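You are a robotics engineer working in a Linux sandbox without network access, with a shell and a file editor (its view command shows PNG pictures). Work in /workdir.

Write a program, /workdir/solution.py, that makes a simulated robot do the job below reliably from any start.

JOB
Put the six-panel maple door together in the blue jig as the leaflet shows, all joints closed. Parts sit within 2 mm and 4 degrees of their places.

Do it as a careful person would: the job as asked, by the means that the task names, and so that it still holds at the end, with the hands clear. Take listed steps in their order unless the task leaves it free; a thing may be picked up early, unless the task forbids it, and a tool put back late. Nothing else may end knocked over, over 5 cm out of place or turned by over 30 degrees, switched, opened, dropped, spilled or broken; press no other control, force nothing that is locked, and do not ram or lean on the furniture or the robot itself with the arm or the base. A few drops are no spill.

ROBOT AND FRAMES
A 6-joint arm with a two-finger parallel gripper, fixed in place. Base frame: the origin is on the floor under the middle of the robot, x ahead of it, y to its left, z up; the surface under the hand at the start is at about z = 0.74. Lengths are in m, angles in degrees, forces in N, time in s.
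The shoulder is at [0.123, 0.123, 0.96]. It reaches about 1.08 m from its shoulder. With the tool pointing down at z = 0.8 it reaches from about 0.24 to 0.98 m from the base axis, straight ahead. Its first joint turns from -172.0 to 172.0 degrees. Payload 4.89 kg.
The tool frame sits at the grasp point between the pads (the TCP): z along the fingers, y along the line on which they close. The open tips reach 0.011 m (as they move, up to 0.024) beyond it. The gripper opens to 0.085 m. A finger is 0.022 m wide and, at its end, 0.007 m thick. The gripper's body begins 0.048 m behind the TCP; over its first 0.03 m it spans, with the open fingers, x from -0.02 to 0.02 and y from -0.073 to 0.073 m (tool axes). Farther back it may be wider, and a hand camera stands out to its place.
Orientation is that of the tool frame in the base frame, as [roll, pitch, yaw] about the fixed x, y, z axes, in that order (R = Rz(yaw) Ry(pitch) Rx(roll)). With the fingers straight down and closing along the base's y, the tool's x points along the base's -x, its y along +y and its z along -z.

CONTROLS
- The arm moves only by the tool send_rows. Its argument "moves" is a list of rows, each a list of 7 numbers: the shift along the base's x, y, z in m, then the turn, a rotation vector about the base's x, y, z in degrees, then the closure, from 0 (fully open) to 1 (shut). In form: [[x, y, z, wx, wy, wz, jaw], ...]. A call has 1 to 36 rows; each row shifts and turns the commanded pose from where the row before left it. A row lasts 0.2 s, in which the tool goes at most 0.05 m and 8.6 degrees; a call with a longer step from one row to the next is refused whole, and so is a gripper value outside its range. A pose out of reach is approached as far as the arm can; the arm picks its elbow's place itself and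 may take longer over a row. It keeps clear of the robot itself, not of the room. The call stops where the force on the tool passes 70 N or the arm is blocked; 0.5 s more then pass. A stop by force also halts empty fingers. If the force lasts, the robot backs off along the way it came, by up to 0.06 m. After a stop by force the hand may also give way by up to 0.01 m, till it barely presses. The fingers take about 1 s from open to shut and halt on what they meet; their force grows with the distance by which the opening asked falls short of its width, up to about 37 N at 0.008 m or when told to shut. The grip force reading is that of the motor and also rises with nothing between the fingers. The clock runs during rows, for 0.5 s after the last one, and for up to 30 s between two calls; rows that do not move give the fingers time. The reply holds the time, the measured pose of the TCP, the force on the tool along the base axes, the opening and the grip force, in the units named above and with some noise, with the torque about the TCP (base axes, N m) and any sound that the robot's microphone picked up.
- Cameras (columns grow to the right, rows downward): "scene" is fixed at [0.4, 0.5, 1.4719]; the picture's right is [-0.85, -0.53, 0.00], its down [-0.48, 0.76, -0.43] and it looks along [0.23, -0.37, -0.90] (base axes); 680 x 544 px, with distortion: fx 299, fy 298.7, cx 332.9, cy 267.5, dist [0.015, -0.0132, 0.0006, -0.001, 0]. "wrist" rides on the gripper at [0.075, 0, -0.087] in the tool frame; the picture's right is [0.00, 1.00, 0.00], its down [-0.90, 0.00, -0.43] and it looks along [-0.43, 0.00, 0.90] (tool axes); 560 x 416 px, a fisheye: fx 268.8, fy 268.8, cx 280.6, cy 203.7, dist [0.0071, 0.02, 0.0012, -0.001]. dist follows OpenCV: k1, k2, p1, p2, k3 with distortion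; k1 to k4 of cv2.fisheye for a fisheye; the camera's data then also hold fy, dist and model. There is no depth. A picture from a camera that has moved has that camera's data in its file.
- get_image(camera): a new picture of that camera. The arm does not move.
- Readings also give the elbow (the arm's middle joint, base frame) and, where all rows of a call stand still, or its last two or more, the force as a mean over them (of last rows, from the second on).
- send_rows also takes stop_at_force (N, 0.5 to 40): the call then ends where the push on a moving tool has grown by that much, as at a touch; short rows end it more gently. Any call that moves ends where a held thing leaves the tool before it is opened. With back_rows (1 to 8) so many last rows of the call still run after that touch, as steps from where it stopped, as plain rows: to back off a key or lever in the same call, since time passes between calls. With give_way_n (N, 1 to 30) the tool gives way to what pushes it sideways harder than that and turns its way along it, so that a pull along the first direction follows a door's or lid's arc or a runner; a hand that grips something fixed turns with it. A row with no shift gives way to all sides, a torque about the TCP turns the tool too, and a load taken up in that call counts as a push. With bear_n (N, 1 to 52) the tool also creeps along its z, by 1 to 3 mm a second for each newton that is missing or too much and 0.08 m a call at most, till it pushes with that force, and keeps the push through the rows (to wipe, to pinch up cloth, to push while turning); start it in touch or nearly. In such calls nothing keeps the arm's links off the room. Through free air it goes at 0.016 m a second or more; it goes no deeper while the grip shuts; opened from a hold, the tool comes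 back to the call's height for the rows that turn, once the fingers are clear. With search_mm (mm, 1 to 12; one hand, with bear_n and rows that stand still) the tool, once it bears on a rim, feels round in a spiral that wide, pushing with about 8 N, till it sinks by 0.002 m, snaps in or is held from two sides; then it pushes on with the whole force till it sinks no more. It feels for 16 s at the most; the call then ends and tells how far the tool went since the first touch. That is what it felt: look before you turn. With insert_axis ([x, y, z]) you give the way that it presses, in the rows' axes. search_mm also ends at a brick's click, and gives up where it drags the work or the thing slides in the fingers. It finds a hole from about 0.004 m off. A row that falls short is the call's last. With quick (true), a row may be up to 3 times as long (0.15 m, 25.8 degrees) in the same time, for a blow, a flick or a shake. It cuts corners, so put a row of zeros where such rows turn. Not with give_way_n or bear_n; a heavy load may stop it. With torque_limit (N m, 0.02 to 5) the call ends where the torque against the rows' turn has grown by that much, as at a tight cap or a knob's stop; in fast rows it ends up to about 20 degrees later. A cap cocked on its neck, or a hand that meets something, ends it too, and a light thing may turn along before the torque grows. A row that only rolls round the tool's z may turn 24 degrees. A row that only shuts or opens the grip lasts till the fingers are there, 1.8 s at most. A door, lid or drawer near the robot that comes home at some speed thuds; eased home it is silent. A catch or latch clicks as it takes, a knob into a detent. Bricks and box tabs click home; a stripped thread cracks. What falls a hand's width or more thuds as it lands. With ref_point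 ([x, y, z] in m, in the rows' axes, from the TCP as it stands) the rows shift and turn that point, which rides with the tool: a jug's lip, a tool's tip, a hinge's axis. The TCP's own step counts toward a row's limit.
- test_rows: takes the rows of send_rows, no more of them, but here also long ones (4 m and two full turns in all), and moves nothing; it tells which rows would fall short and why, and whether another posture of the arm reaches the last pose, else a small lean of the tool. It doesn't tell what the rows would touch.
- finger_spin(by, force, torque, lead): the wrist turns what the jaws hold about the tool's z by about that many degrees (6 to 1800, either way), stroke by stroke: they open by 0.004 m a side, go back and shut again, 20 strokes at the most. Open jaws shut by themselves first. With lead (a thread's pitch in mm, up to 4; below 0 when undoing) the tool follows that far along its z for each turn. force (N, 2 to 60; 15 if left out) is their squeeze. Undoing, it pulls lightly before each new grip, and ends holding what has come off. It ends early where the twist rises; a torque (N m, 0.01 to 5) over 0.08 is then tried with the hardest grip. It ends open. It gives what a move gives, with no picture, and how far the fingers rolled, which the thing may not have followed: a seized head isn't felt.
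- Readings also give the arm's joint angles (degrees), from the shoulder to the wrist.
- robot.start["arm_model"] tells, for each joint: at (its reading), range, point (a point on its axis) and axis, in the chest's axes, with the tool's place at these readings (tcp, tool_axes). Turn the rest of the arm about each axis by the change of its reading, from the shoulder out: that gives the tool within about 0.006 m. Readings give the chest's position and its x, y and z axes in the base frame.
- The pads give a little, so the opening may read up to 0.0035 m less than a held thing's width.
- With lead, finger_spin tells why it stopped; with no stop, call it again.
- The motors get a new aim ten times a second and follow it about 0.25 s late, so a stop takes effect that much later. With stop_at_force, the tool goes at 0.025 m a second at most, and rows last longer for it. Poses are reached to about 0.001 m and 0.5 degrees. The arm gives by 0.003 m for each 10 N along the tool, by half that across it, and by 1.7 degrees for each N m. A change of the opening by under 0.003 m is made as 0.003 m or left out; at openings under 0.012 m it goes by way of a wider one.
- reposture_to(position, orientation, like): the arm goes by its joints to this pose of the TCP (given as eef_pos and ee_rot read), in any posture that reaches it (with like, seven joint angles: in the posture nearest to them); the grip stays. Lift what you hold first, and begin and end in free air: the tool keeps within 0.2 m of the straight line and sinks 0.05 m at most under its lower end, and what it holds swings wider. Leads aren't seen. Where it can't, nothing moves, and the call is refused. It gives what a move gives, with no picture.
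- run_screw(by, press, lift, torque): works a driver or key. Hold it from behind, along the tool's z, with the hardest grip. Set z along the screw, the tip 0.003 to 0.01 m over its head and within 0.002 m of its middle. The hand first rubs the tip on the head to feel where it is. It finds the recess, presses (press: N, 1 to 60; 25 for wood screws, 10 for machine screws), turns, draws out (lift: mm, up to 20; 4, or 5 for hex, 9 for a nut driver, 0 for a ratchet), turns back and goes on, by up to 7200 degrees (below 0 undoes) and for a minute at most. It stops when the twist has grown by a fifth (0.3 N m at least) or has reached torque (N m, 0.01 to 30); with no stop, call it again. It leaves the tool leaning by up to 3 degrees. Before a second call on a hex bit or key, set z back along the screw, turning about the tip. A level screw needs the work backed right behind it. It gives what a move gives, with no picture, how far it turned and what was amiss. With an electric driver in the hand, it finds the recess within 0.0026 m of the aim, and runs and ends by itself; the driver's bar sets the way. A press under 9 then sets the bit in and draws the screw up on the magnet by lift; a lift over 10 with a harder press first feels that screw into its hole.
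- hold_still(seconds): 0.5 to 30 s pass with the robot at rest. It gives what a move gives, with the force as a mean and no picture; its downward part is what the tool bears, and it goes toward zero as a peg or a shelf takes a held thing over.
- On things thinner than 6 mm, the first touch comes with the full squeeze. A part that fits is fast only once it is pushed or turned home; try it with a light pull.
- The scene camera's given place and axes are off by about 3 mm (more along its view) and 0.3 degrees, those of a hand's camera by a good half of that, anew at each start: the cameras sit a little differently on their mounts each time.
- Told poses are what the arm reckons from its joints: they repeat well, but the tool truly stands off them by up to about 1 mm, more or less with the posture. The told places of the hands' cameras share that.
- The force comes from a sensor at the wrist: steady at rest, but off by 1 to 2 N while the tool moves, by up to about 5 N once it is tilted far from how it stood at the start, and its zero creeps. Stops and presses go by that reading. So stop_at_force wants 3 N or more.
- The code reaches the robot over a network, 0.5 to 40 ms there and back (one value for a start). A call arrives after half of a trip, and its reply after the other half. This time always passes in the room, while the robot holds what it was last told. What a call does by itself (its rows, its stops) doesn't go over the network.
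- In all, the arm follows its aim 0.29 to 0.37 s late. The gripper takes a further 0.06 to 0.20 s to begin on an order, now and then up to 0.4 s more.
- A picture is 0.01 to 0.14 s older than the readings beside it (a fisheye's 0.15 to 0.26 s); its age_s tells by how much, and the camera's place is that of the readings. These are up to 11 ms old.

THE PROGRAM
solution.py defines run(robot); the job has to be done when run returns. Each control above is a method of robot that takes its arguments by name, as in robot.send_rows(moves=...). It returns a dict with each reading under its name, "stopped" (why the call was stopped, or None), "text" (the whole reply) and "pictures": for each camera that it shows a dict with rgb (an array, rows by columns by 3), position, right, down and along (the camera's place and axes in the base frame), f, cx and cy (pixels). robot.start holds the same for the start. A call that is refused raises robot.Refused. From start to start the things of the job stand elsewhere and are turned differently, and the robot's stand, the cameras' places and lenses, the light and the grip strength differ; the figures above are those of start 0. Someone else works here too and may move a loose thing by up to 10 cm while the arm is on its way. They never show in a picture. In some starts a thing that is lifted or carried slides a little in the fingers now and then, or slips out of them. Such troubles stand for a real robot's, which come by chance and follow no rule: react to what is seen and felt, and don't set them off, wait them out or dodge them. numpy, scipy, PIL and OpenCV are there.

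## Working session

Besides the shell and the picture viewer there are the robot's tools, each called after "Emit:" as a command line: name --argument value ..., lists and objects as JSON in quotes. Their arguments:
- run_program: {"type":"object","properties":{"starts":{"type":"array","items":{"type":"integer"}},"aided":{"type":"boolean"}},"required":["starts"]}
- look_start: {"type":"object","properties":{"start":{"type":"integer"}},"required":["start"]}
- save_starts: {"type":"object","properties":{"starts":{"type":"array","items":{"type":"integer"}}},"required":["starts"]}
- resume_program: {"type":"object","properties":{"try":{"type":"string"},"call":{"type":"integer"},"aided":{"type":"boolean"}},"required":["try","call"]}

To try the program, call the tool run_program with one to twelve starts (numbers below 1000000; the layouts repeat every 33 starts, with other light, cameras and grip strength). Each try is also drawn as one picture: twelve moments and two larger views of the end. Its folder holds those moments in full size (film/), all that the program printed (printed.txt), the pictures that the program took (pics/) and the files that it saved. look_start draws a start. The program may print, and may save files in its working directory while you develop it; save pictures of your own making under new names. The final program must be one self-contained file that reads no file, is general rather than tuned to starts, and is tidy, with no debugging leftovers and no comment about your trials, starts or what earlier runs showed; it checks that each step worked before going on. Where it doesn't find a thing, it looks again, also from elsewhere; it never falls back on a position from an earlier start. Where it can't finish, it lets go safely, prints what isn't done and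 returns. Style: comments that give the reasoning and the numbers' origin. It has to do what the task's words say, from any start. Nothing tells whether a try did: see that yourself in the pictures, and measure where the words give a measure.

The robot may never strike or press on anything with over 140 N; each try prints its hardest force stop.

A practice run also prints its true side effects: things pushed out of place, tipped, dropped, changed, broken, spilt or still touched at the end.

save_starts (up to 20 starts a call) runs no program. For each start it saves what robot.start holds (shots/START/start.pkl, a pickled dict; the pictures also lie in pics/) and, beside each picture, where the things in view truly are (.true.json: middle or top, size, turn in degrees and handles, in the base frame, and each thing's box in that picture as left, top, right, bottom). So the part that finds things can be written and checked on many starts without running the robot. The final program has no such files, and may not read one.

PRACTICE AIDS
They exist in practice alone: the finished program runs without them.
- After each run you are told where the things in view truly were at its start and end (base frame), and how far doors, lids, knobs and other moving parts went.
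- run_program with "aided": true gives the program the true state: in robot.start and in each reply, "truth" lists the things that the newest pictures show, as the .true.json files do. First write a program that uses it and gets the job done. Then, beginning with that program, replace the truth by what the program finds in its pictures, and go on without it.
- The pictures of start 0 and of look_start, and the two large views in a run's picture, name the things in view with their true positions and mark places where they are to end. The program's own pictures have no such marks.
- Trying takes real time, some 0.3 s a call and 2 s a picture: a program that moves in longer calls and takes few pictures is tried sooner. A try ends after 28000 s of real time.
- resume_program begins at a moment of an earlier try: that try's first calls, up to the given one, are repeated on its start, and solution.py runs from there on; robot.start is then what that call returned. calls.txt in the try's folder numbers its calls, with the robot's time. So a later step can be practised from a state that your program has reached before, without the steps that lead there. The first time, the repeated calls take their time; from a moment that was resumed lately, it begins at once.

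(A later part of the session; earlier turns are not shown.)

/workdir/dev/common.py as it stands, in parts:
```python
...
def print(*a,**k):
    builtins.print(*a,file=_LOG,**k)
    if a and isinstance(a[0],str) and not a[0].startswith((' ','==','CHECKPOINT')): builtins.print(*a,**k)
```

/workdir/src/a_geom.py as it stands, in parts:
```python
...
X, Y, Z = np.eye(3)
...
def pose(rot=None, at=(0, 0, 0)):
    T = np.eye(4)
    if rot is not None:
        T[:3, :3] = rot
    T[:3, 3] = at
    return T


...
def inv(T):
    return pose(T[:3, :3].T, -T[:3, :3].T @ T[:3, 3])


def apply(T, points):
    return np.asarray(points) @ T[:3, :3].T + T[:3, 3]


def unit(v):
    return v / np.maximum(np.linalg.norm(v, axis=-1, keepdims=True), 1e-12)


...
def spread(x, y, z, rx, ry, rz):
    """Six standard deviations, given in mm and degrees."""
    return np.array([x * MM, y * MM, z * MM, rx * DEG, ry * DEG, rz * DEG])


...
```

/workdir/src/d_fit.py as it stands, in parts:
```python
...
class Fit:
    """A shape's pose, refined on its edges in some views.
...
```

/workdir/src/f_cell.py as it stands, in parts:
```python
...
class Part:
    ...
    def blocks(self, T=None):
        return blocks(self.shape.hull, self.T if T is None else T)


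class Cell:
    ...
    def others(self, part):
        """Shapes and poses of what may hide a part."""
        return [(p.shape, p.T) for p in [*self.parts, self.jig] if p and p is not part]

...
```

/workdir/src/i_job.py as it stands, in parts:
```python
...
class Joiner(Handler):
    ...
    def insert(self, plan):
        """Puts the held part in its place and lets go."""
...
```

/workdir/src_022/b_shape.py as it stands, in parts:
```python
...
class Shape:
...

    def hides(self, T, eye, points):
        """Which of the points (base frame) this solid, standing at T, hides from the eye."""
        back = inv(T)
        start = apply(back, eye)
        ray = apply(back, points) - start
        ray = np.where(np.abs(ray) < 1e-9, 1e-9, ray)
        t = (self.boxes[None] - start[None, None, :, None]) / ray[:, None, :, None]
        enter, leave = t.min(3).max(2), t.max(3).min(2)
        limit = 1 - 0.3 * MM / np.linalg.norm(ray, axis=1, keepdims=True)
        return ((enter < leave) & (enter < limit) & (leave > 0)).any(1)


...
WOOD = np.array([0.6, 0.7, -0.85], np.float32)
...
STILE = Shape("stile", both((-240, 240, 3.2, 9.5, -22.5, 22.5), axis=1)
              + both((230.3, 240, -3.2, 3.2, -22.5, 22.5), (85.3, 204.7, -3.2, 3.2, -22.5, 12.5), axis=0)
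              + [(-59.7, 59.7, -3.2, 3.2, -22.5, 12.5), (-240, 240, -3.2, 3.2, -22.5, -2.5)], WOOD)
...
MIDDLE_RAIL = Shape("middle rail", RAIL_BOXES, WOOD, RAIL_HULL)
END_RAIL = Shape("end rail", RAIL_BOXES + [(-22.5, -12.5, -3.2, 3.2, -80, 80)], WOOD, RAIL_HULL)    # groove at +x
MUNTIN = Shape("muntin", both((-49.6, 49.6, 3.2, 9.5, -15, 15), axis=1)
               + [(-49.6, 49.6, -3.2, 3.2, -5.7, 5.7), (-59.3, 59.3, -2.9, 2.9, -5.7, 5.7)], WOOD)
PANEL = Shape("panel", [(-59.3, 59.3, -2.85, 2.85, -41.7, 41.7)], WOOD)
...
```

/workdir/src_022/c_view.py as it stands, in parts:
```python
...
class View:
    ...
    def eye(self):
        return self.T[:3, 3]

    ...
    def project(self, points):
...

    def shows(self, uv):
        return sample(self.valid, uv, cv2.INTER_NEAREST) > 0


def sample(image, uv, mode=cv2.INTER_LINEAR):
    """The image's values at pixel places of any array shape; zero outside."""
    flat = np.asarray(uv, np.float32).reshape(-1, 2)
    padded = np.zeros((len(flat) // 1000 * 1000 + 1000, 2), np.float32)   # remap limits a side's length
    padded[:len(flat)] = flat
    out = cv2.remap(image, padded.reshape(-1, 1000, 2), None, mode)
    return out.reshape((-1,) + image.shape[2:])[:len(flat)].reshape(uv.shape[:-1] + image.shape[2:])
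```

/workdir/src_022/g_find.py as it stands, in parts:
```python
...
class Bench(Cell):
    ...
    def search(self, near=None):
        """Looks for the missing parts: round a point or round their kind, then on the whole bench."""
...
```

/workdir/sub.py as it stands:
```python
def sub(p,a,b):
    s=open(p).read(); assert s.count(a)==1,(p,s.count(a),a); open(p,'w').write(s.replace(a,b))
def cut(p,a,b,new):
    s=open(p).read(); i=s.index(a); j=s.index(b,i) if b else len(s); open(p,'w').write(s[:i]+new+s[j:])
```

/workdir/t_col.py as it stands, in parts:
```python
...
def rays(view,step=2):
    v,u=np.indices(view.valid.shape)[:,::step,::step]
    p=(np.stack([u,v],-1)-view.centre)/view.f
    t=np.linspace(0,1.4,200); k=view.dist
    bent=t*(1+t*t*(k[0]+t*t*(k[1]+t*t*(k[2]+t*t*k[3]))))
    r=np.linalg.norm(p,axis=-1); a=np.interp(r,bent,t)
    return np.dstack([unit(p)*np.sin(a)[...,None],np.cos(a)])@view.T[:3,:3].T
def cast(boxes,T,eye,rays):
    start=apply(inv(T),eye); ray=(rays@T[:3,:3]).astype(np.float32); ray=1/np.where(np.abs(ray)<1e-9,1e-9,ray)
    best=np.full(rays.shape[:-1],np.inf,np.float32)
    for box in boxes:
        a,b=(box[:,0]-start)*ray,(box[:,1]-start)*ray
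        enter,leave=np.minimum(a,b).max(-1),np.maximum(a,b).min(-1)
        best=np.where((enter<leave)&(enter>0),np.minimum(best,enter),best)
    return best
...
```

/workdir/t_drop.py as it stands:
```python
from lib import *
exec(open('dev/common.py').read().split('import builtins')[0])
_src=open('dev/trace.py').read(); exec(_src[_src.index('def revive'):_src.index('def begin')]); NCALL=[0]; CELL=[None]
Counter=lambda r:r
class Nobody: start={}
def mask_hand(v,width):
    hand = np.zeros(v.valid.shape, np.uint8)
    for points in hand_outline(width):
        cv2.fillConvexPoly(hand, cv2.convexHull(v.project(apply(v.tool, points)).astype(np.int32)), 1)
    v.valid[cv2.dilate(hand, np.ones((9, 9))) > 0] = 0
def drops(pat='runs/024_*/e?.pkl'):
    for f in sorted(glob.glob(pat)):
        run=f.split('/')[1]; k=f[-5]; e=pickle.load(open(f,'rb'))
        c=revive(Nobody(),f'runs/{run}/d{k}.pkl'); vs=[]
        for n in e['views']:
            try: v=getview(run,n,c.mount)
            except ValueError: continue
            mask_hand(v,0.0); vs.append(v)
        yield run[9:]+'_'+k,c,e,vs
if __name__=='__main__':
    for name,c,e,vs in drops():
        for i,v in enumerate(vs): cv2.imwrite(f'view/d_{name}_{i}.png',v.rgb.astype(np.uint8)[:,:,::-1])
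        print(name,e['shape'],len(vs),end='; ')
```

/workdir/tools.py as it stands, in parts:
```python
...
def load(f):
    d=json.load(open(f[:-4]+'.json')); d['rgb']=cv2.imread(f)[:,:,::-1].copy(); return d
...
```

View /workdir/view/a.png

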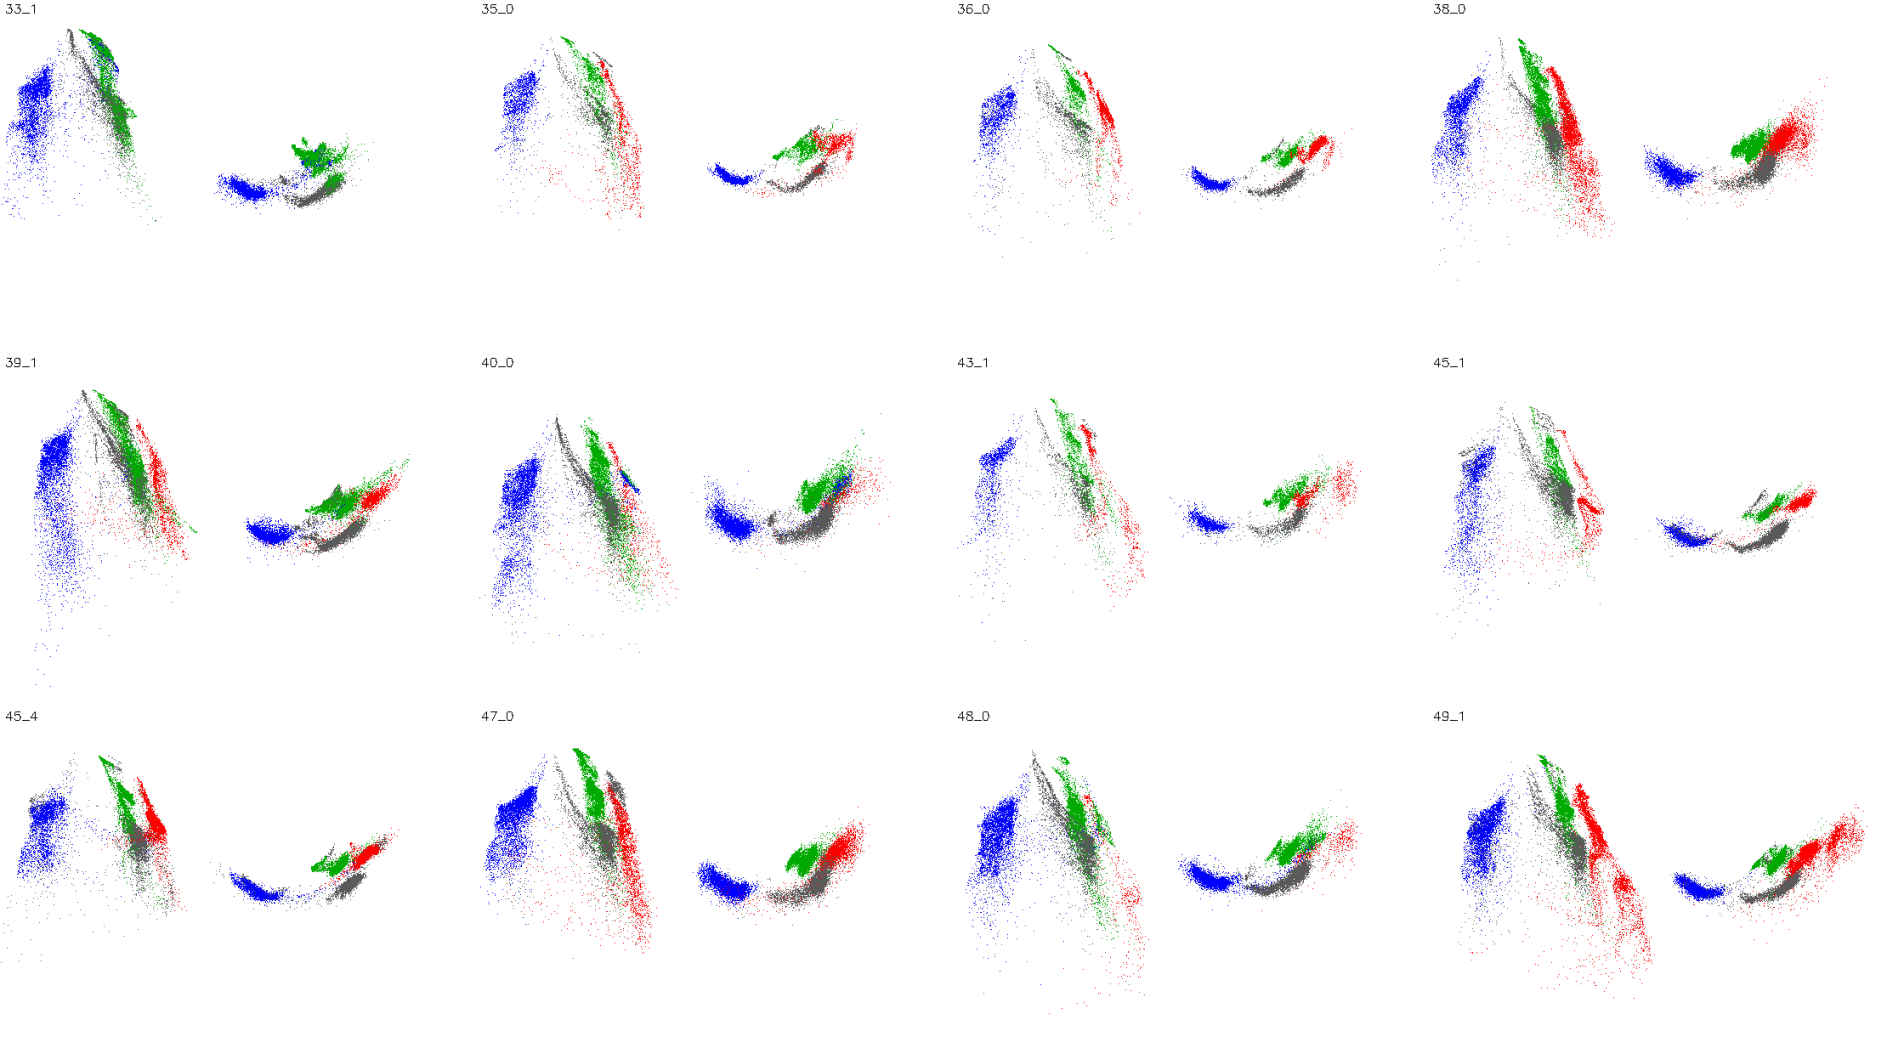

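```bash
cd /workdir && cat > t_col2.py <<'E'
from t_col import *
data=[]
for name,c,e,vs in drops():
    for i,v in enumerate(vs):
        R=rays(v); depth=np.where(R[...,2]<-0.3,(c.bench-v.eye[2])/np.minimum(R[...,2],-0.3),np.inf); 
        P=apply(inv(c.jig.T),v.eye+R*np.minimum(depth,9)[...,None]); lab=np.where((np.abs(P[...,0])<0.62)&(np.abs(P[...,1])<0.22),1,0)
        for k in c.keep_off:
            d=cast(np.c_[-k[0,3:6],k[0,3:6]][None],pose(k[0,6:].reshape(3,3).T,k[0,:3]),v.eye,R); lab[d<depth]=0; depth=np.minimum(d,depth)
        for p in [c.jig]+c.parts:
            d=cast(p.shape.hull,p.T,v.eye,R); lab[d<depth]={'jig':2,'panel':4}.get(p.shape.kind,3); depth=np.minimum(d,depth)
        lab[v.valid[::2,::2]==0]=0
        data.append((name,i,lab.astype(np.uint8),cv2.GaussianBlur(v.rgb,(0,0),1.0)[::2,::2].copy()))
pickle.dump(data,open('view/col.pkl','wb'))
E
time python3 t_col2.py
cat > t_col3.py <<'E'
import pickle,numpy as np,cv2
from scipy.optimize import minimize
np.set_printoptions(precision=3,suppress=True)
data=pickle.load(open('view/col.pkl','rb')); Xs=[];Y=[]
def feats(col,lab):
    L=np.log(col+2); F=np.dstack([L[...,1],L[...,0]-L[...,2],L[...,1]-(L[...,0]+L[...,2])/2])
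    b=F[lab==1]; 
    return F-np.median(b,0)
for name,i,lab,col in data:
    if (lab==1).sum()<2000: continue
    F=feats(col,lab)
    for k in (1,2,3,4):
        m=cv2.erode((lab==k).astype(np.uint8),np.ones((3,3)))>0; x=F[m]; x=x[np.random.permutation(len(x))[:400 if k!=1 else 800]]
        Xs.append(x);Y.append(np.full(len(x),k))
Xs=np.vstack(Xs);Y=np.concatenate(Y)
for k in (1,2,3,4): print(k,np.percentile(Xs[Y==k],[3,15,50,85,97],axis=0).T)
def fit(m,t):
    A=np.c_[Xs[m],np.ones(m.sum())]
    f=lambda w:-np.mean(np.log(0.04+0.92/(1+np.exp(-np.clip(t[m]*(A@w),-30,30)))))
    w=minimize(f,np.array([1,1,50,-1.])).x; s=np.c_[Xs,np.ones(len(Xs))]@w
    print(w,[round((s[Y==k]>0).mean(),3) for k in (1,2,3,4)]); return w
t=np.where(Y>=3,1,-1)
fit(Y!=2,t); fit(Y>0,t); fit((Y==1)|(Y==3),t); fit((Y==1)|(Y==4),t); fit(Y>1,t)
E
python3 t_col3.py
```

```text
1 [[-0.429 -0.172  0.002  0.201  0.56 ]
 [-0.258 -0.111  0.001  0.063  0.127]
 [-0.021 -0.012 -0.     0.013  0.037]]
2 [[-0.752 -0.277  0.107  0.316  0.45 ]
 [-0.843 -0.761 -0.655 -0.531  0.004]
 [-0.021 -0.013 -0.004  0.008  0.036]]
3 [[-0.468 -0.018  0.321  0.591  0.817]
 [-0.252 -0.147 -0.057  0.047  0.171]
 [ 0.011  0.02   0.032  0.045  0.058]]
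4 [[-0.8   -0.47  -0.015  0.363  0.524]
 [ 0.021  0.075  0.169  0.304  0.422]
 [ 0.016  0.026  0.039  0.053  0.067]]
[  3.915  -5.466 340.187  -6.083] [np.float64(0.093), np.float64(0.168), np.float64(0.961), np.float64(0.939)]
[  6.026   3.381 305.351  -5.915] [np.float64(0.092), np.float64(0.054), np.float64(0.947), np.float64(0.944)]
[ -1.189 -31.783 309.583  -6.925] [np.float64(0.071), np.float64(0.983), np.float64(0.944), np.float64(0.45)]
[  6.356  44.535 102.803  -6.953] [np.float64(0.041), np.float64(0.027), np.float64(0.14), np.float64(0.905)]
[ 9.155 37.536 52.087  7.325] [np.float64(0.964), np.float64(0.058), np.float64(0.999), np.float64(0.997)]
real	0m23.626s
user	0m23.559s
sys	0m0.264s
```

```bash
cd /workdir && cat > t_col4.py <<'E'
import pickle,numpy as np,cv2
data=pickle.load(open('view/col.pkl','rb')); tiles=[]
want=[('33_1',1),('35_0',0),('38_0',1),('38_2',1),('39_1',0),('40_0',1),('40_2',2),('43_1',0),('45_1',1),('45_6',1),('47_0',1),('48_0',2),('48_4',1),('49_1',1),('45_4',1)]
for name,i,lab,col in data:
    if (name,i) not in want: continue
    col2=cv2.GaussianBlur(col,(0,0),0.6)
    L=np.log(col2+2); F=np.dstack([L[...,1],L[...,0]-L[...,2],L[...,1]-(L[...,0]+L[...,2])/2]); F=F-np.median(F[lab==1],0)
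    s=np.tanh((F@[5,3,300]-6)/4)
    m=np.dstack([(s+1)*127]*3).astype(np.uint8); m[lab>=3]=m[lab>=3]*[0.5,1,0.5]; m[lab==0]=m[lab==0]*[0.6,0.6,1]
    a=np.clip(col[:,:,::-1]*1.2,0,255).astype(np.uint8); cv2.putText(a,name,(5,15),0,0.5,(255,255,255))
    tiles.append(np.hstack([a,m]))
cv2.imwrite('view/a.png',np.vstack([np.hstack(tiles[i:i+3]) for i in range(0,15,3)]))
E
python3 t_col4.py
```

```text
(no output)
```

View /workdir/view/a.png

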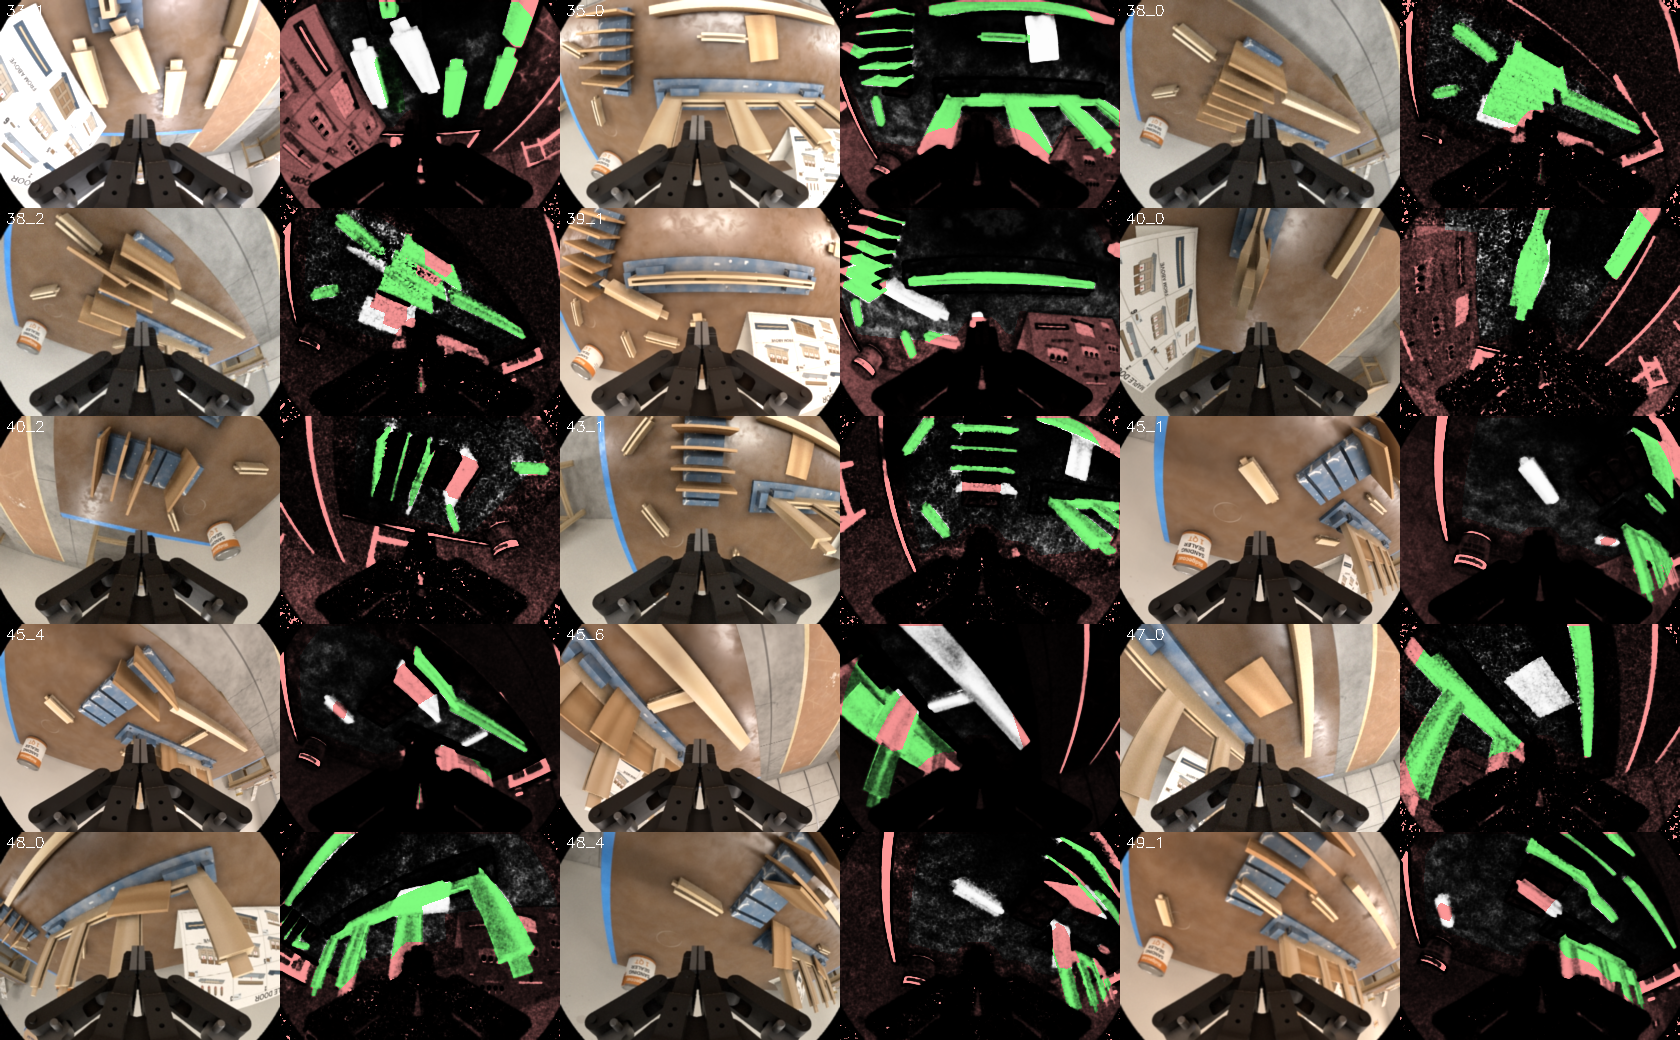

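```bash
cd /workdir && cat >> t_col3.py <<'E'
t=np.where(Y==4,1,-1); fit(Y>=3,t)
E
python3 t_col3.py | tail -1
python3 - <<'E'
import sys; sys.path.insert(0,'/workdir')
from sub import *
p='/workdir/src/b_shape.py'
sub(p,"""               + [(-49.6, 49.6, -3.2, 3.2, -5.7, 5.7), (-59.3, 59.3, -2.9, 2.9, -5.7, 5.7)], WOOD)""",
"""               + [(-49.6, 49.6, -3.2, 3.2, -5.7, 5.7), (-59.3, 59.3, -2.9, 2.9, -5.7, 5.7)], WOOD,
               [(-49.6, 49.6, -9.5, 9.5, -15, 15), (-59.3, 59.3, -2.9, 2.9, -5.7, 5.7)])""")
sub(p,"""    def hides(self, T, eye, points):""","""    def skin(self, count):
        \"\"\"About so many points spread over the hull, and for each its outward normal times its share of the area.\"\"\"
        size = np.ptp(self.hull, axis=2)
        step, points, normals = np.sqrt(2 * (size * np.roll(size, 1, 1)).sum() / count), [], []
        for box, axis, side in itertools.product(self.hull, range(3), (0, 1)):
            counts = np.where(np.arange(3) == axis, 1, np.ceil(np.ptp(box, axis=1) / step)).astype(int)
            face = np.array(list(itertools.product(*(np.linspace(*ends, 2 * n + 1)[1::2] for ends, n in zip(box, counts)))))
            face[:, axis] = box[axis, side]
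            inside = ((face[:, None] > self.hull[..., 0] + 1e-6) & (face[:, None] < self.hull[..., 1] - 1e-6)).all(2).any(1)
            area = np.prod(np.delete(np.ptp(box, axis=1), axis)) / len(face)
            points += list(face[~inside])
            normals += [np.eye(3)[axis] * (2 * side - 1) * area] * (~inside).sum()
        return np.array(points, np.float32), np.array(normals, np.float32)

    def hides(self, T, eye, points):""")
p='/workdir/src/c_view.py'
sub(p,"""    def shows(self, uv):""","""    def rays(self):
        \"\"\"The direction of every second pixel.\"\"\"
        v, u = np.indices(self.valid.shape)[:, ::2, ::2]
        flat, t = (np.dstack([u, v]) - self.centre) / self.f, np.linspace(0, 1.4, 200)
        angle = np.interp(np.linalg.norm(flat, axis=2), t * np.polyval(np.r_[self.dist[::-1], 1], t * t), t)
        return np.dstack([unit(flat) * np.sin(angle)[..., None], np.cos(angle)]) @ self.T[:3, :3].T

    def shows(self, uv):""")
E
cat > src/d_silhouette.py <<'E'


# ---------------------------------------------------------------- finding a part that may lie in any way

def cast(solids, eye, rays):
    """How far each ray goes before it meets one of some blocks."""
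    nearest = np.full(rays.shape[:-1], np.inf)
    for block in solids:
        axes, way = block[6:].reshape(3, 3), block[:3] - eye
        cone = rays @ unit(way) > np.sqrt(max(1 - block[3:6] @ block[3:6] / (way @ way), 0)) - 1e-3
        ray = rays[cone] @ axes.T + 1e-12
        ends = (axes @ way + [[[-1]], [[1]]] * block[3:6]) / ray
        enter, leave = ends.min(0).max(1), ends.max(0).min(1)
        nearest[cone] = np.minimum(nearest[cone], np.where((0 < enter) & (enter < leave), enter, np.inf))
    return nearest


class Backdrop:
    """A picture, at half size, set against the known things.

    `stray[kind]` is 1 where it shows such wood as they don't account for, -1 where it shows that
    there is none, and 0 where it can't tell. `depth` is the distance to the known things.
    """

    def __init__(self, view, bench, ground, jig, parts, white):
        self.view, self.rays = view, view.rays()
        plane = (bench - view.eye[2]) / np.minimum(self.rays[..., 2], -0.2)
        spots = view.eye + self.rays * plane[..., None]
        sides = np.roll(ground, -1, 0) - ground
        outward = unit(sides[:, ::-1] * [1, -1])
        on_bench = (spots[..., :2] @ outward.T - (ground * outward).sum(1)).max(2) < 0.12
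        layers = [np.where(on_bench & (self.rays[..., 2] < -0.2), plane, 9.0)]
        layers += [cast(solids, view.eye, self.rays) for solids in (jig, *parts, white)]
        self.depth, front = np.min(layers, 0).astype(np.float32), np.argmin(layers, 0)
        seen = (view.valid[::2, ::2] > 0) & (self.depth < 9)

        def only(*which):       # less a rim, for the blur and for errors in the known poses
            return seen & (cv2.erode(np.isin(front, which).astype(np.uint8), np.ones((3, 3))) > 0)
        # Colour as brightness, red over blue, and green over both, in logarithms from the bench's own.
        colour = np.log(cv2.GaussianBlur(view.rgb, (0, 0), 1.4)[::2, ::2] + 2) @ [[0, 1, -0.5], [1, 0, 1], [0, -1, -0.5]]
        colour -= np.median(colour[only(0)], 0) if only(0).any() else 0
        # Weights fitted to pictures in many lights: wood is greener than the bench, a panel redder than the frame.
        wood = np.tanh(colour @ [1.25, 0.75, 75] - 1.5)
        red = np.tanh(colour @ [2.0, 14, -20] - 0.7)
        self.wood = (wood * only(0, 1)).astype(np.float32)
        self.stray = {False: (self.wood + 0.5 * np.minimum(wood, -red) * only(3)).astype(np.float32),
                      True: (self.wood + 0.5 * np.minimum(wood, red) * only(2)).astype(np.float32)}

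    def blobs(self):
        """Patches of stray wood as (area, place, points seen behind it), the largest first."""
        mask = cv2.morphologyEx((self.wood > 0.5).astype(np.uint8), cv2.MORPH_OPEN, np.ones((2, 2)))
        count, labels = cv2.connectedComponents(mask)
        found = []
        for blob in (labels == i for i in range(1, count)):
            depth = self.depth[blob]
            found.append((((2 * depth / self.view.f[0]) ** 2).sum(), self.view.eye + self.rays[blob] * depth[:, None]))
        return sorted(found, key=lambda blob: -blob[0])

    def evidence(self, shape, points):
        """What the picture says for a shape's wood at some points, and their offsets from the camera."""
        uv, away = self.view.project(points) / 2, points - self.view.eye.astype(np.float32)
        distance = np.sqrt((away * away).sum(-1))
        shown = distance < sample(self.depth, uv, cv2.INTER_NEAREST) + 0.002
        return sample(self.stray[shape is PANEL], uv) * shown, away, distance


def silhouette_scores(backdrops, shape, skin, rot, at, bench):
    """For many poses of a shape: the area of stray wood that it covers, less that of bare background."""
    points = skin[0] @ rot.transpose(0, 2, 1).astype(np.float32) + at[:, None].astype(np.float32)
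    normals = skin[1] @ rot.transpose(0, 2, 1).astype(np.float32)
    score = 0
    for backdrop in backdrops:
        evidence, away, distance = backdrop.evidence(shape, points)
        area = np.maximum(-(normals * away).sum(-1), 0) / distance
        score += (evidence * area * (np.linalg.norm(at.mean(0) - backdrop.view.eye) / distance) ** 2).sum(1)
    return score


def silhouette_poses(backdrops, shape, seeds, bench, rng, swarms=12, size=150, rounds=22):
    """Poses of a shape that fit the stray wood in some pictures: the best of each of several swarms."""
    skin = shape.skin(160)
    count = 40 * size
    # Half of the first guesses lie squarely on a face, as most things do.
    square = Rotation.from_euler("xz", np.c_[rng.integers(0, 2, count) * 90, rng.uniform(0, 180, count)], degrees=True)
    quaternions = np.where(rng.random((count, 1)) < 0.5, square.as_quat() if shape.kind != "rail" else
                           (square * Rotation.from_euler("y", 90, degrees=True)).as_quat(), rng.normal(size=(count, 4)))
    rot = Rotation.from_quat(quaternions).as_matrix()
    at = seeds[rng.integers(len(seeds), size=count)] + np.einsum("nij,nj->ni", rot, rng.normal(size=(count, 3)) * shape.half / 3)

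    def scored(rot, at):
        at[:, 2] = np.maximum(at[:, 2], bench + np.max([np.abs(rot[:, 2]) @ box[:, 1] for box in shape.hull], 0))
        return np.concatenate([silhouette_scores(backdrops, shape, skin, rot[i:i + 600], at[i:i + 600], bench)
                               for i in range(0, len(at), 600)])
    score = scored(rot, at)
    best = np.argsort(-score)[:swarms * 12]
    rot, at, score = rot[best], at[best], score[best]
    lever = np.maximum(np.roll(shape.half, 1), np.roll(shape.half, 2))
    for k, reach in enumerate(np.geomspace(0.014, 0.001, rounds)):
        tries = 1800 // len(at)
        steps = rng.normal(size=(len(at), tries, 6)) * reach * (rng.random((len(at), tries, 6)) < 0.5)
        steps[:, 0] = 0
        new_rot = (rot[:, None] @ Rotation.from_rotvec((steps[..., 3:] / lever).reshape(-1, 3)).as_matrix().reshape(-1, tries, 3, 3)).reshape(-1, 3, 3)
        new_at = (at[:, None] + steps[..., :3] @ rot.transpose(0, 2, 1)).reshape(-1, 3)
        score = scored(new_rot, new_at).reshape(-1, tries)
        best = (score.argmax(1) + tries * np.arange(len(at)))[np.argsort(-score.max(1))[:max(swarms, int(len(at) * 0.85))]]
        rot, at, score = new_rot[best], new_at[best], score.ravel()[best]
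    return [(s, pose(R, t)) for s, R, t in zip(score, rot, at)]
E
cat > t_stray.py <<'E'
from t_drop import *
S={s.name:s for s in list(globals().values()) if isinstance(s,Shape)}
def backdrop(c,v):
    maple=[p.blocks() for p in c.parts if p.shape is not PANEL]; pan=[p.blocks() for p in c.parts if p.shape is PANEL]
    white=[k for k in c.keep_off if k[0,5]>0.06 and k[0,3]>0.05]
    E=np.zeros((0,15))
    return Backdrop(v,c.bench,c.ground[:,0].astype(float),c.jig.blocks(),[np.vstack([E]+maple),np.vstack([E]+pan)],np.vstack([E]+white))
def wire(im,v,shape,T,col):
    for box in shape.hull:
        cs=np.array(list(itertools.product(*box)))
        for i,j in itertools.combinations(range(8),2):
            if (cs[i]!=cs[j]).sum()==1:
                uv=v.project(apply(T,np.linspace(cs[i],cs[j],8))); cv2.polylines(im,[np.round(uv*16).astype(np.int32)],False,col,1,cv2.LINE_AA,4)
def crop(v,shape,T,items,size=230):
    im=np.clip(v.rgb[:,:,::-1]*1.15,0,255).astype(np.uint8).copy()
    for X_,col in items: wire(im,v,shape,X_,col)
    u=v.project(T[:3,3]); h=110 if shape is not STILE else 200
    im=cv2.copyMakeBorder(im,300,300,300,300,0); u=np.clip(u,0,[560,416]).astype(int)+300
    return cv2.resize(im[u[1]-h:u[1]+h,u[0]-h:u[0]+h],(size,size),interpolation=cv2.INTER_AREA)
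if __name__=='__main__':
  tiles=[]; out={}
  for name,c,e,vs in drops():
    if len(vs)<3 or (len(sys.argv)>1 and name not in sys.argv[1:]): continue
    t0=time.time(); shape=S[e['shape']]; shape=MIDDLE_RAIL if shape is END_RAIL else shape
    bs=[backdrop(c,v) for v in vs]; t1=time.time(); rng=np.random.default_rng(0)
    true=np.array(e['new'][0]['centre'])
    pts=true+rng.uniform(-1,1,(60000,3))*0.08; pts=pts[pts[:,2]>c.bench]
    ev=np.array([b.evidence(shape,pts)[0] for b in bs]); s=np.where(ev<0,3*ev,ev).sum(0)
    seeds=pts[np.argsort(-s)[:400]]
    res=silhouette_poses(bs,shape,seeds,c.bench,rng); t2=time.time()
    fits=[Fit(vs,shape,T,spread(4,4,4,6,4,4),c.others(None),sides=True,reach=4.0) for s,T in res]
    f=max(fits,key=lambda f:f.evidence); T=res[0][1]
    print(name,shape.name,f'{t1-t0:.1f} {t2-t1:.1f} {time.time()-t2:.1f}s sil {res[0][0]*1e4:.0f}..{res[-1][0]*1e4:.0f} err',np.round((T[:3,3]-true)*1e3),'fit',np.round((f.T[:3,3]-true)*1e3,1),f'sup {f.support:.2f} sc {f.score:.2f} ev {f.evidence:.1f} n {f.count} up',np.round(f.T[2,:3],2),e['new'][0]['tilt'])
    t=np.hstack([crop(v,shape,f.T,[(T,(0,0,255)),(f.T,(0,255,0))],155) for v in vs]); cv2.putText(t,name,(3,12),0,0.45,(255,255,255)); tiles.append(t)
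  while len(tiles)%4: tiles.append(0*tiles[0])
  cv2.imwrite('view/a.png',np.vstack([np.hstack(tiles[i:i+4]) for i in range(0,len(tiles),4)]))
E
time python3 t_stray.py
```

```text
[   9.529   80.406 -220.414    1.279] [np.float64(0.599), np.float64(0.024), np.float64(0.058), np.float64(0.951)]
33_1 middle rail 0.1 2.0 0.8s sil 221..215 err [-2. -3.  9.] fit [ 0.7 -0.  -3.5] sup 0.61 sc 0.59 ev 29.7 n 596 up [-0.14  0.97 -0.2 ] 79
33_2 middle rail 0.1 2.1 0.5s sil 264968..3219 err [-7.  5. 15.] fit [-23.6 -14.   67. ] sup 0.26 sc 0.18 ev -7.6 n 87 up [0.2  0.26 0.94] 42
33_4 muntin 0.1 1.8 0.5s sil 42..42 err [1. 1. 4.] fit [-0.1 -0.2 -0.7] sup 0.78 sc 0.80 ev 48.8 n 441 up [0.   0.01 1.  ] 0
33_5 muntin 0.1 1.8 0.4s sil 73..71 err [115.  89.  -5.] fit [113.7  89.4  -5.8] sup 0.37 sc 0.37 ev 1.8 n 290 up [-0.01 -1.   -0.1 ] 0
33_6 muntin 0.1 1.8 0.5s sil 58..58 err [-1. -1.  2.] fit [-0.3 -1.2 -1. ] sup 0.88 sc 0.82 ev 57.9 n 544 up [-0.   -0.01  1.  ] 0
38_0 panel 0.1 2.5 0.3s sil 10..0 err [95. 40. 43.] fit [-0.4 -0.3 -1.1] sup 0.60 sc 0.67 ev 6.9 n 115 up [ 0. -0.  1.] 0
38_1 panel 0.1 2.4 0.5s sil 136..129 err [ 49. -18.   2.] fit [ 48.5 -15.4  -0.5] sup 0.39 sc 0.62 ev 12.8 n 284 up [-0.01 -0.02  1.  ] 4
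38_2 panel 0.1 2.3 0.3s sil 185..173 err [145.   4.   9.] fit [142.3   4.    9.8] sup 0.29 sc 0.44 ev 2.9 n 161 up [0.02 0.55 0.83] 4
38_3 muntin 0.1 1.8 0.6s sil 86..85 err [ 1. -2.  5.] fit [ 0.5 -1.1  0.3] sup 0.69 sc 0.61 ev 33.1 n 386 up [-0.    1.    0.01] 90
38_4 muntin 0.1 1.9 0.5s sil 79..70 err [ -3. -99.  65.] fit [ -2.4 -99.1  69. ] sup 0.33 sc 0.19 ev -17.3 n 178 up [-0.05  0.41  0.91] 180
39_0 middle rail 0.1 2.0 0.4s sil 0..0 err [107.  93. 189.] fit [ 0.7 -0.8  0.2] sup 0.87 sc 0.76 ev 29.4 n 384 up [0. 1. 0.] 90
39_1 middle rail 0.1 2.0 0.7s sil 163..163 err [-5. -1.  8.] fit [-2.4 -0.1  3.9] sup 0.51 sc 0.40 ev 5.3 n 361 up [ 0.15  0.99 -0.  ] 90
40_0 panel 0.1 2.5 0.4s sil 64..64 err [-2.  1.  3.] fit [-0.2 -0.3 -0.9] sup 0.80 sc 0.75 ev 13.2 n 225 up [-0.39 -0.    0.92] 23
40_1 panel 0.1 2.4 0.4s sil 80..79 err [1. 1. 2.] fit [ 0.3 -0.2 -1.1] sup 0.62 sc 0.74 ev 17.6 n 312 up [ 0.   -0.03  1.  ] 0
40_2 panel 0.1 2.4 0.5s sil 122..120 err [70. 24. -6.] fit [ 74.1  25.5 -16. ] sup 0.65 sc 0.64 ev 14.3 n 325 up [ 0.02 -0.07  1.  ] 15
45_0 muntin 0.1 1.8 0.6s sil 89..89 err [ 1. -1.  4.] fit [ 0.5 -1.1 -0.4] sup 0.81 sc 0.73 ev 48.9 n 513 up [-0.    1.    0.03] 90
45_1 muntin 0.1 1.8 0.6s sil 91..90 err [-0.  0.  4.] fit [-0.4 -0.5  0.2] sup 0.78 sc 0.70 ev 37.7 n 419 up [-0.    1.    0.02] 90
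45_2 muntin 0.1 1.8 0.5s sil 60..60 err [ 1. -2.  4.] fit [ 0.5 -1.  -0.4] sup 0.84 sc 0.74 ev 38.7 n 381 up [-0.   -1.   -0.02] 90
45_3 panel 0.1 2.3 0.4s sil 46..44 err [1. 3. 3.] fit [-0.4 -0.5 -0.2] sup 0.88 sc 0.83 ev 24.0 n 349 up [-1.  0.  0.] 90
45_4 panel 0.1 2.3 0.4s sil 96..95 err [ 2. -3.  1.] fit [ 1.8 -1.2 -1. ] sup 0.55 sc 0.60 ev 12.5 n 304 up [ 0.01 -0.01  1.  ] 3
45_6 stile 0.1 2.2 0.4s sil 731640..124 err [ 52.  51. 112.] fit [-0.8 -2.2 -1.5] sup 0.64 sc 0.52 ev 7.6 n 543 up [0.01 0.95 0.31] 119
47_0 panel 0.1 2.3 0.5s sil 214..213 err [-2. -1.  3.] fit [ 0.   0.2 -0.2] sup 0.42 sc 0.65 ev 16.4 n 361 up [-0.  1. -0.] 90
47_1 panel 0.1 2.3 0.5s sil 75..74 err [ 1. -3.  4.] fit [ 0.8  0.5 -0.4] sup 0.66 sc 0.67 ev 15.7 n 302 up [ 0.01 -0.03  1.  ] 0
47_2 panel 0.1 2.3 0.4s sil 211..207 err [ 1. -1.  2.] fit [ 0.2 -0.   0.2] sup 0.79 sc 0.73 ev 17.2 n 312 up [ 0.4  -0.48  0.78] 39
47_3 muntin 0.1 1.9 0.6s sil 87..86 err [ 0. -0.  5.] fit [ 0.7 -1.   3.9] sup 0.61 sc 0.43 ev 8.7 n 313 up [-0.01 -0.98 -0.2 ] 90
47_4 muntin 0.1 1.9 0.6s sil 90..88 err [-97.  13. -11.] fit [-97.4  14.  -13.1] sup 0.22 sc 0.12 ev -28.7 n 144 up [-0.03  0.92  0.39] 0
48_0 panel 0.2 2.4 0.5s sil 45..44 err [ 1. -1.  1.] fit [ 0.1 -0.5  0.2] sup 0.78 sc 0.73 ev 19.3 n 364 up [ 0.25 -0.01 -0.97] 166
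48_1 panel 0.1 2.3 0.4s sil 163..160 err [ 1. -2. -0.] fit [-0.2 -0.8 -0.4] sup 0.61 sc 0.61 ev 12.6 n 285 up [ 0.93 -0.37  0.  ] 90
48_2 panel 0.1 2.4 0.3s sil 161..159 err [111.  97.  -1.] fit [111.5  97.7  -1.3] sup 0.70 sc 0.71 ev 13.6 n 246 up [0.93 0.37 0.  ] 28
48_3 muntin 0.1 1.8 0.6s sil 68..67 err [0. 1. 1.] fit [-0.4 -0.7  0. ] sup 0.72 sc 0.76 ev 51.0 n 520 up [-0.   -0.01  1.  ] 0
48_4 muntin 0.1 1.8 0.6s sil 67..66 err [ 1. -0.  2.] fit [-0.7 -0.8  1.1] sup 0.70 sc 0.73 ev 46.0 n 519 up [-0.   -0.01  1.  ] 0
48_5 muntin 0.1 1.9 0.5s sil 61..61 err [-1.  0.  3.] fit [-0.3 -1.1 -1.1] sup 0.64 sc 0.76 ev 48.4 n 517 up [-0. -0.  1.] 0
49_0 muntin 0.1 1.9 0.6s sil 93..93 err [-1.  1.  5.] fit [-1.5  1.6  2.6] sup 0.50 sc 0.43 ev 9.4 n 303 up [-0.    0.99 -0.17] 90
49_1 muntin 0.1 1.9 0.6s sil 67..66 err [1. 2. 1.] fit [-0.4  0.9 -0.2] sup 0.68 sc 0.76 ev 50.6 n 524 up [-0.   -0.01  1.  ] 0
real	1m33.559s
user	1m35.840s
sys	0m2.418s
```

```bash
cd /workdir && grep -h "fit rest_fit<confirm<\(check\|identify\)" runs/02[1-4]_*/trace.txt | awk '{for(i=1;i<=NF;i++) if($i=="sup") print $4,$5,$(i+1),$(i+3),$(i+5)}' | awk '{k=$1; if($1=="end"||$1=="middle")k="rail"; print k,$3,$4,$5}' > view/conf.txt; python3 - <<'E'
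import numpy as np
rows=[l.split() for l in open('/workdir/view/conf.txt')]
for k in ('stile','rail','muntin','panel'):
    a=np.array([[float(x) for x in r[1:]] for r in rows if r[0]==k]); 
    print(k,len(a),'sup',np.percentile(a[:,0],[2,10,50]),'sc',np.percentile(a[:,2],[2,10,50]))
    low=np.unique(a[a[:,0]<0.72],axis=0); print('  ',' | '.join(f'{s:.2f} {n:.0f} {c:.2f}' for s,n,c in low))
E
```

```text
Traceback (most recent call last):
  File "<stdin>", line 4, in <module>
ValueError: could not convert string to float: '[0.2'
```

```bash
cd /workdir && python3 - <<'E'
import numpy as np,re,glob
rows=[]
for f in glob.glob('runs/02[1-4]_*/trace.txt'):
    for l in open(f):
        m=re.search(r'fit rest_fit<confirm<(check|identify)\S* (?:end |middle )?(\w+) .* sup (\S+) n (\d+) sc (\S+)',l)
        if m: rows.append((m[2],float(m[3]),int(m[4]),float(m[5])))
for k in ('stile','rail','muntin','panel'):
    a=np.array([r[1:] for r in rows if r[0]==k]); 
    print(k,len(a),'sup',np.percentile(a[:,0],[2,10,50]),'sc',np.percentile(a[:,2],[2,10,50]))
    low=np.unique(a[a[:,0]<0.72],axis=0); print('  ',' | '.join(f'{s:.2f} {n:.0f} {c:.2f}' for s,n,c in low))
E
```

```text
stile 140 sup [0.67  0.827 1.   ] sc [0.8  0.85 0.91]
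   0.67 282 0.80 | 0.67 283 0.77
rail 398 sup [0.0482 0.707  1.    ] sc [0.02 0.69 0.92]
   0.00 1 0.00 | 0.00 2 0.00 | 0.00 3 0.01 | 0.00 4 0.01 | 0.00 54 0.32 | 0.02 14 0.07 | 0.05 5 0.02 | 0.06 6 0.01 | 0.06 6 0.02 | 0.06 10 0.06 | 0.06 19 0.04 | 0.07 18 0.07 | 0.65 127 0.68 | 0.67 134 0.67 | 0.68 127 0.69 | 0.68 130 0.69 | 0.68 130 0.70 | 0.68 133 0.69 | 0.68 138 0.70 | 0.68 161 0.71 | 0.69 133 0.69 | 0.69 143 0.69 | 0.70 129 0.68 | 0.70 130 0.68 | 0.70 131 0.69 | 0.70 146 0.70 | 0.70 146 0.71 | 0.71 129 0.70 | 0.71 131 0.68 | 0.71 131 0.70 | 0.71 131 0.72 | 0.71 133 0.69 | 0.71 133 0.70 | 0.71 134 0.72 | 0.71 148 0.69 | 0.71 149 0.71 | 0.71 163 0.72
muntin 154 sup [0.   0.5  0.93] sc [6.00e-04 6.53e-01 8.00e-01]
   0.00 0 0.00 | 0.00 1 0.00 | 0.00 2 0.00 | 0.00 5 0.01 | 0.00 9 0.03 | 0.06 83 0.39 | 0.50 96 0.58 | 0.50 108 0.63 | 0.50 110 0.64 | 0.50 111 0.67 | 0.50 112 0.63 | 0.50 112 0.66 | 0.50 112 0.67 | 0.62 114 0.66
panel 224 sup [0.66 0.74 0.93] sc [0.55  0.603 0.77 ]
   0.62 39 0.54 | 0.66 40 0.53 | 0.66 40 0.60 | 0.66 42 0.58 | 0.67 43 0.67 | 0.71 45 0.73
```

```bash
cd /workdir && sed -n 632,646p runs/021_start3/trace.txt | grep -v TRUTH | cut -c1-170; grep -h "OFF" runs/02[1-4]_*/trace.txt | awk '{print $3,$4}' | sort | uniq -c; python3 - <<'E'
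import glob,json,numpy as np
for f in sorted(glob.glob('/workdir/runs/02[1-4]_*/trace.txt')):
    ps=[]
    for l in open(f):
        if 'TRUTH' in l:
            for t in json.loads(l.split('TRUTH')[1]):
                if 'holder' in t[0]: ps.append(t[1])
    if ps: print(f[14:26],np.round(np.ptp(np.array(ps),axis=0)*1e3).max(),end='; ')
E
```

```text
   [491] OFF door panel [0.646, -0.087, 0.79] -103.0 0 [-2. -7. -0.]
   [491] fit proud<inspect<put_in<keep_at<g panel [ 0.38 -0.06 -0.13][0.06 0.48 0.01] sup 1.00 n 60 sig [0.3 0.4 0.3][0.2 0.2 0.2]
   ends [ 0.36 -0.62]
CHECKPOINT c12 call 491 clock 891.8
== upper panel
   [492] pick<put_in<keep_at<go_on err [0.  0.5 0.1] F [-0.2  0.6  1. ] Tq [-0.   -0.05 -0.01] w 24.0  
   [494] OFF door panel [0.646, -0.087, 0.79] -103.0 0 [-2. -7. -0.]
   [494] fit rest_fit<confirm<check<pick<pu panel [ 0.08 -0.63 -0.12][ 0.   0.  -0.1] sup 0.76 n 46 sig [0.3 0.1 0.5][0.  0.  0.1]
   [494] fit rest_fit<confirm<check<pick<pu panel [-1.5  -0.6  -0.25][ 0.  -0.  -0.1] sup 0.79 n 50 sig [0.2 0.1 0.5][0.  0.  0.1]
a panel has been moved; trying again
   [495] pick<put_in<keep_at<go_on err [ 0.5 -0.4 -0.3] F [-0.2 -0.5 -0. ] Tq [ 0.05 -0.05  0.  ] w 24.0  
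   [497] fit rest_fit<confirm<check<pick<pu panel [ 0.15  0.18 -0.25][ 0.   -0.   -0.05] sup 0.90 n 56 sig [0.2 0.1 0.5][0.  0.  0.1]
    483 door panel
     52 end rail
     88 maple muntin
      3 maple stile
     65 middle rail
021_start1/t 0.0; 021_start2/t 1.0; 021_start3/t 1.0; 021_start4/t 0.0; 021_start5/t 0.0; 021_start6/t 0.0; 022_start1/t 0.0; 022_start10/ 0.0; 022_start11/ 0.0; 022_start12/ 0.0; 022_start14/ 0.0; 022_start15/ 0.0; 022_start16/ 0.0; 022_start4/t 0.0; 022_start5/t 1.0; 022_start7/t 0.0; 023_start0/t 0.0; 023_start10/ 0.0; 023_start11/ 0.0; 023_start12/ 0.0; 023_start14/ 0.0; 023_start15/ 0.0; 023_start16/ 0.0; 023_start2/t 0.0; 023_start3/t 0.0; 023_start5/t 0.0; 023_start6/t 0.0; 023_start7/t 0.0; 024_start33/ 0.0; 024_start35/ 0.0; 024_start36/ 0.0; 024_start38/ 0.0; 024_start39/ 1.0; 024_start40/ 0.0; 024_start43/ 0.0; 024_start44/ 0.0; 024_start45/ 2.0; 024_start47/ 0.0; 024_start48/ 0.0; 024_start49/ 0.0; 
```

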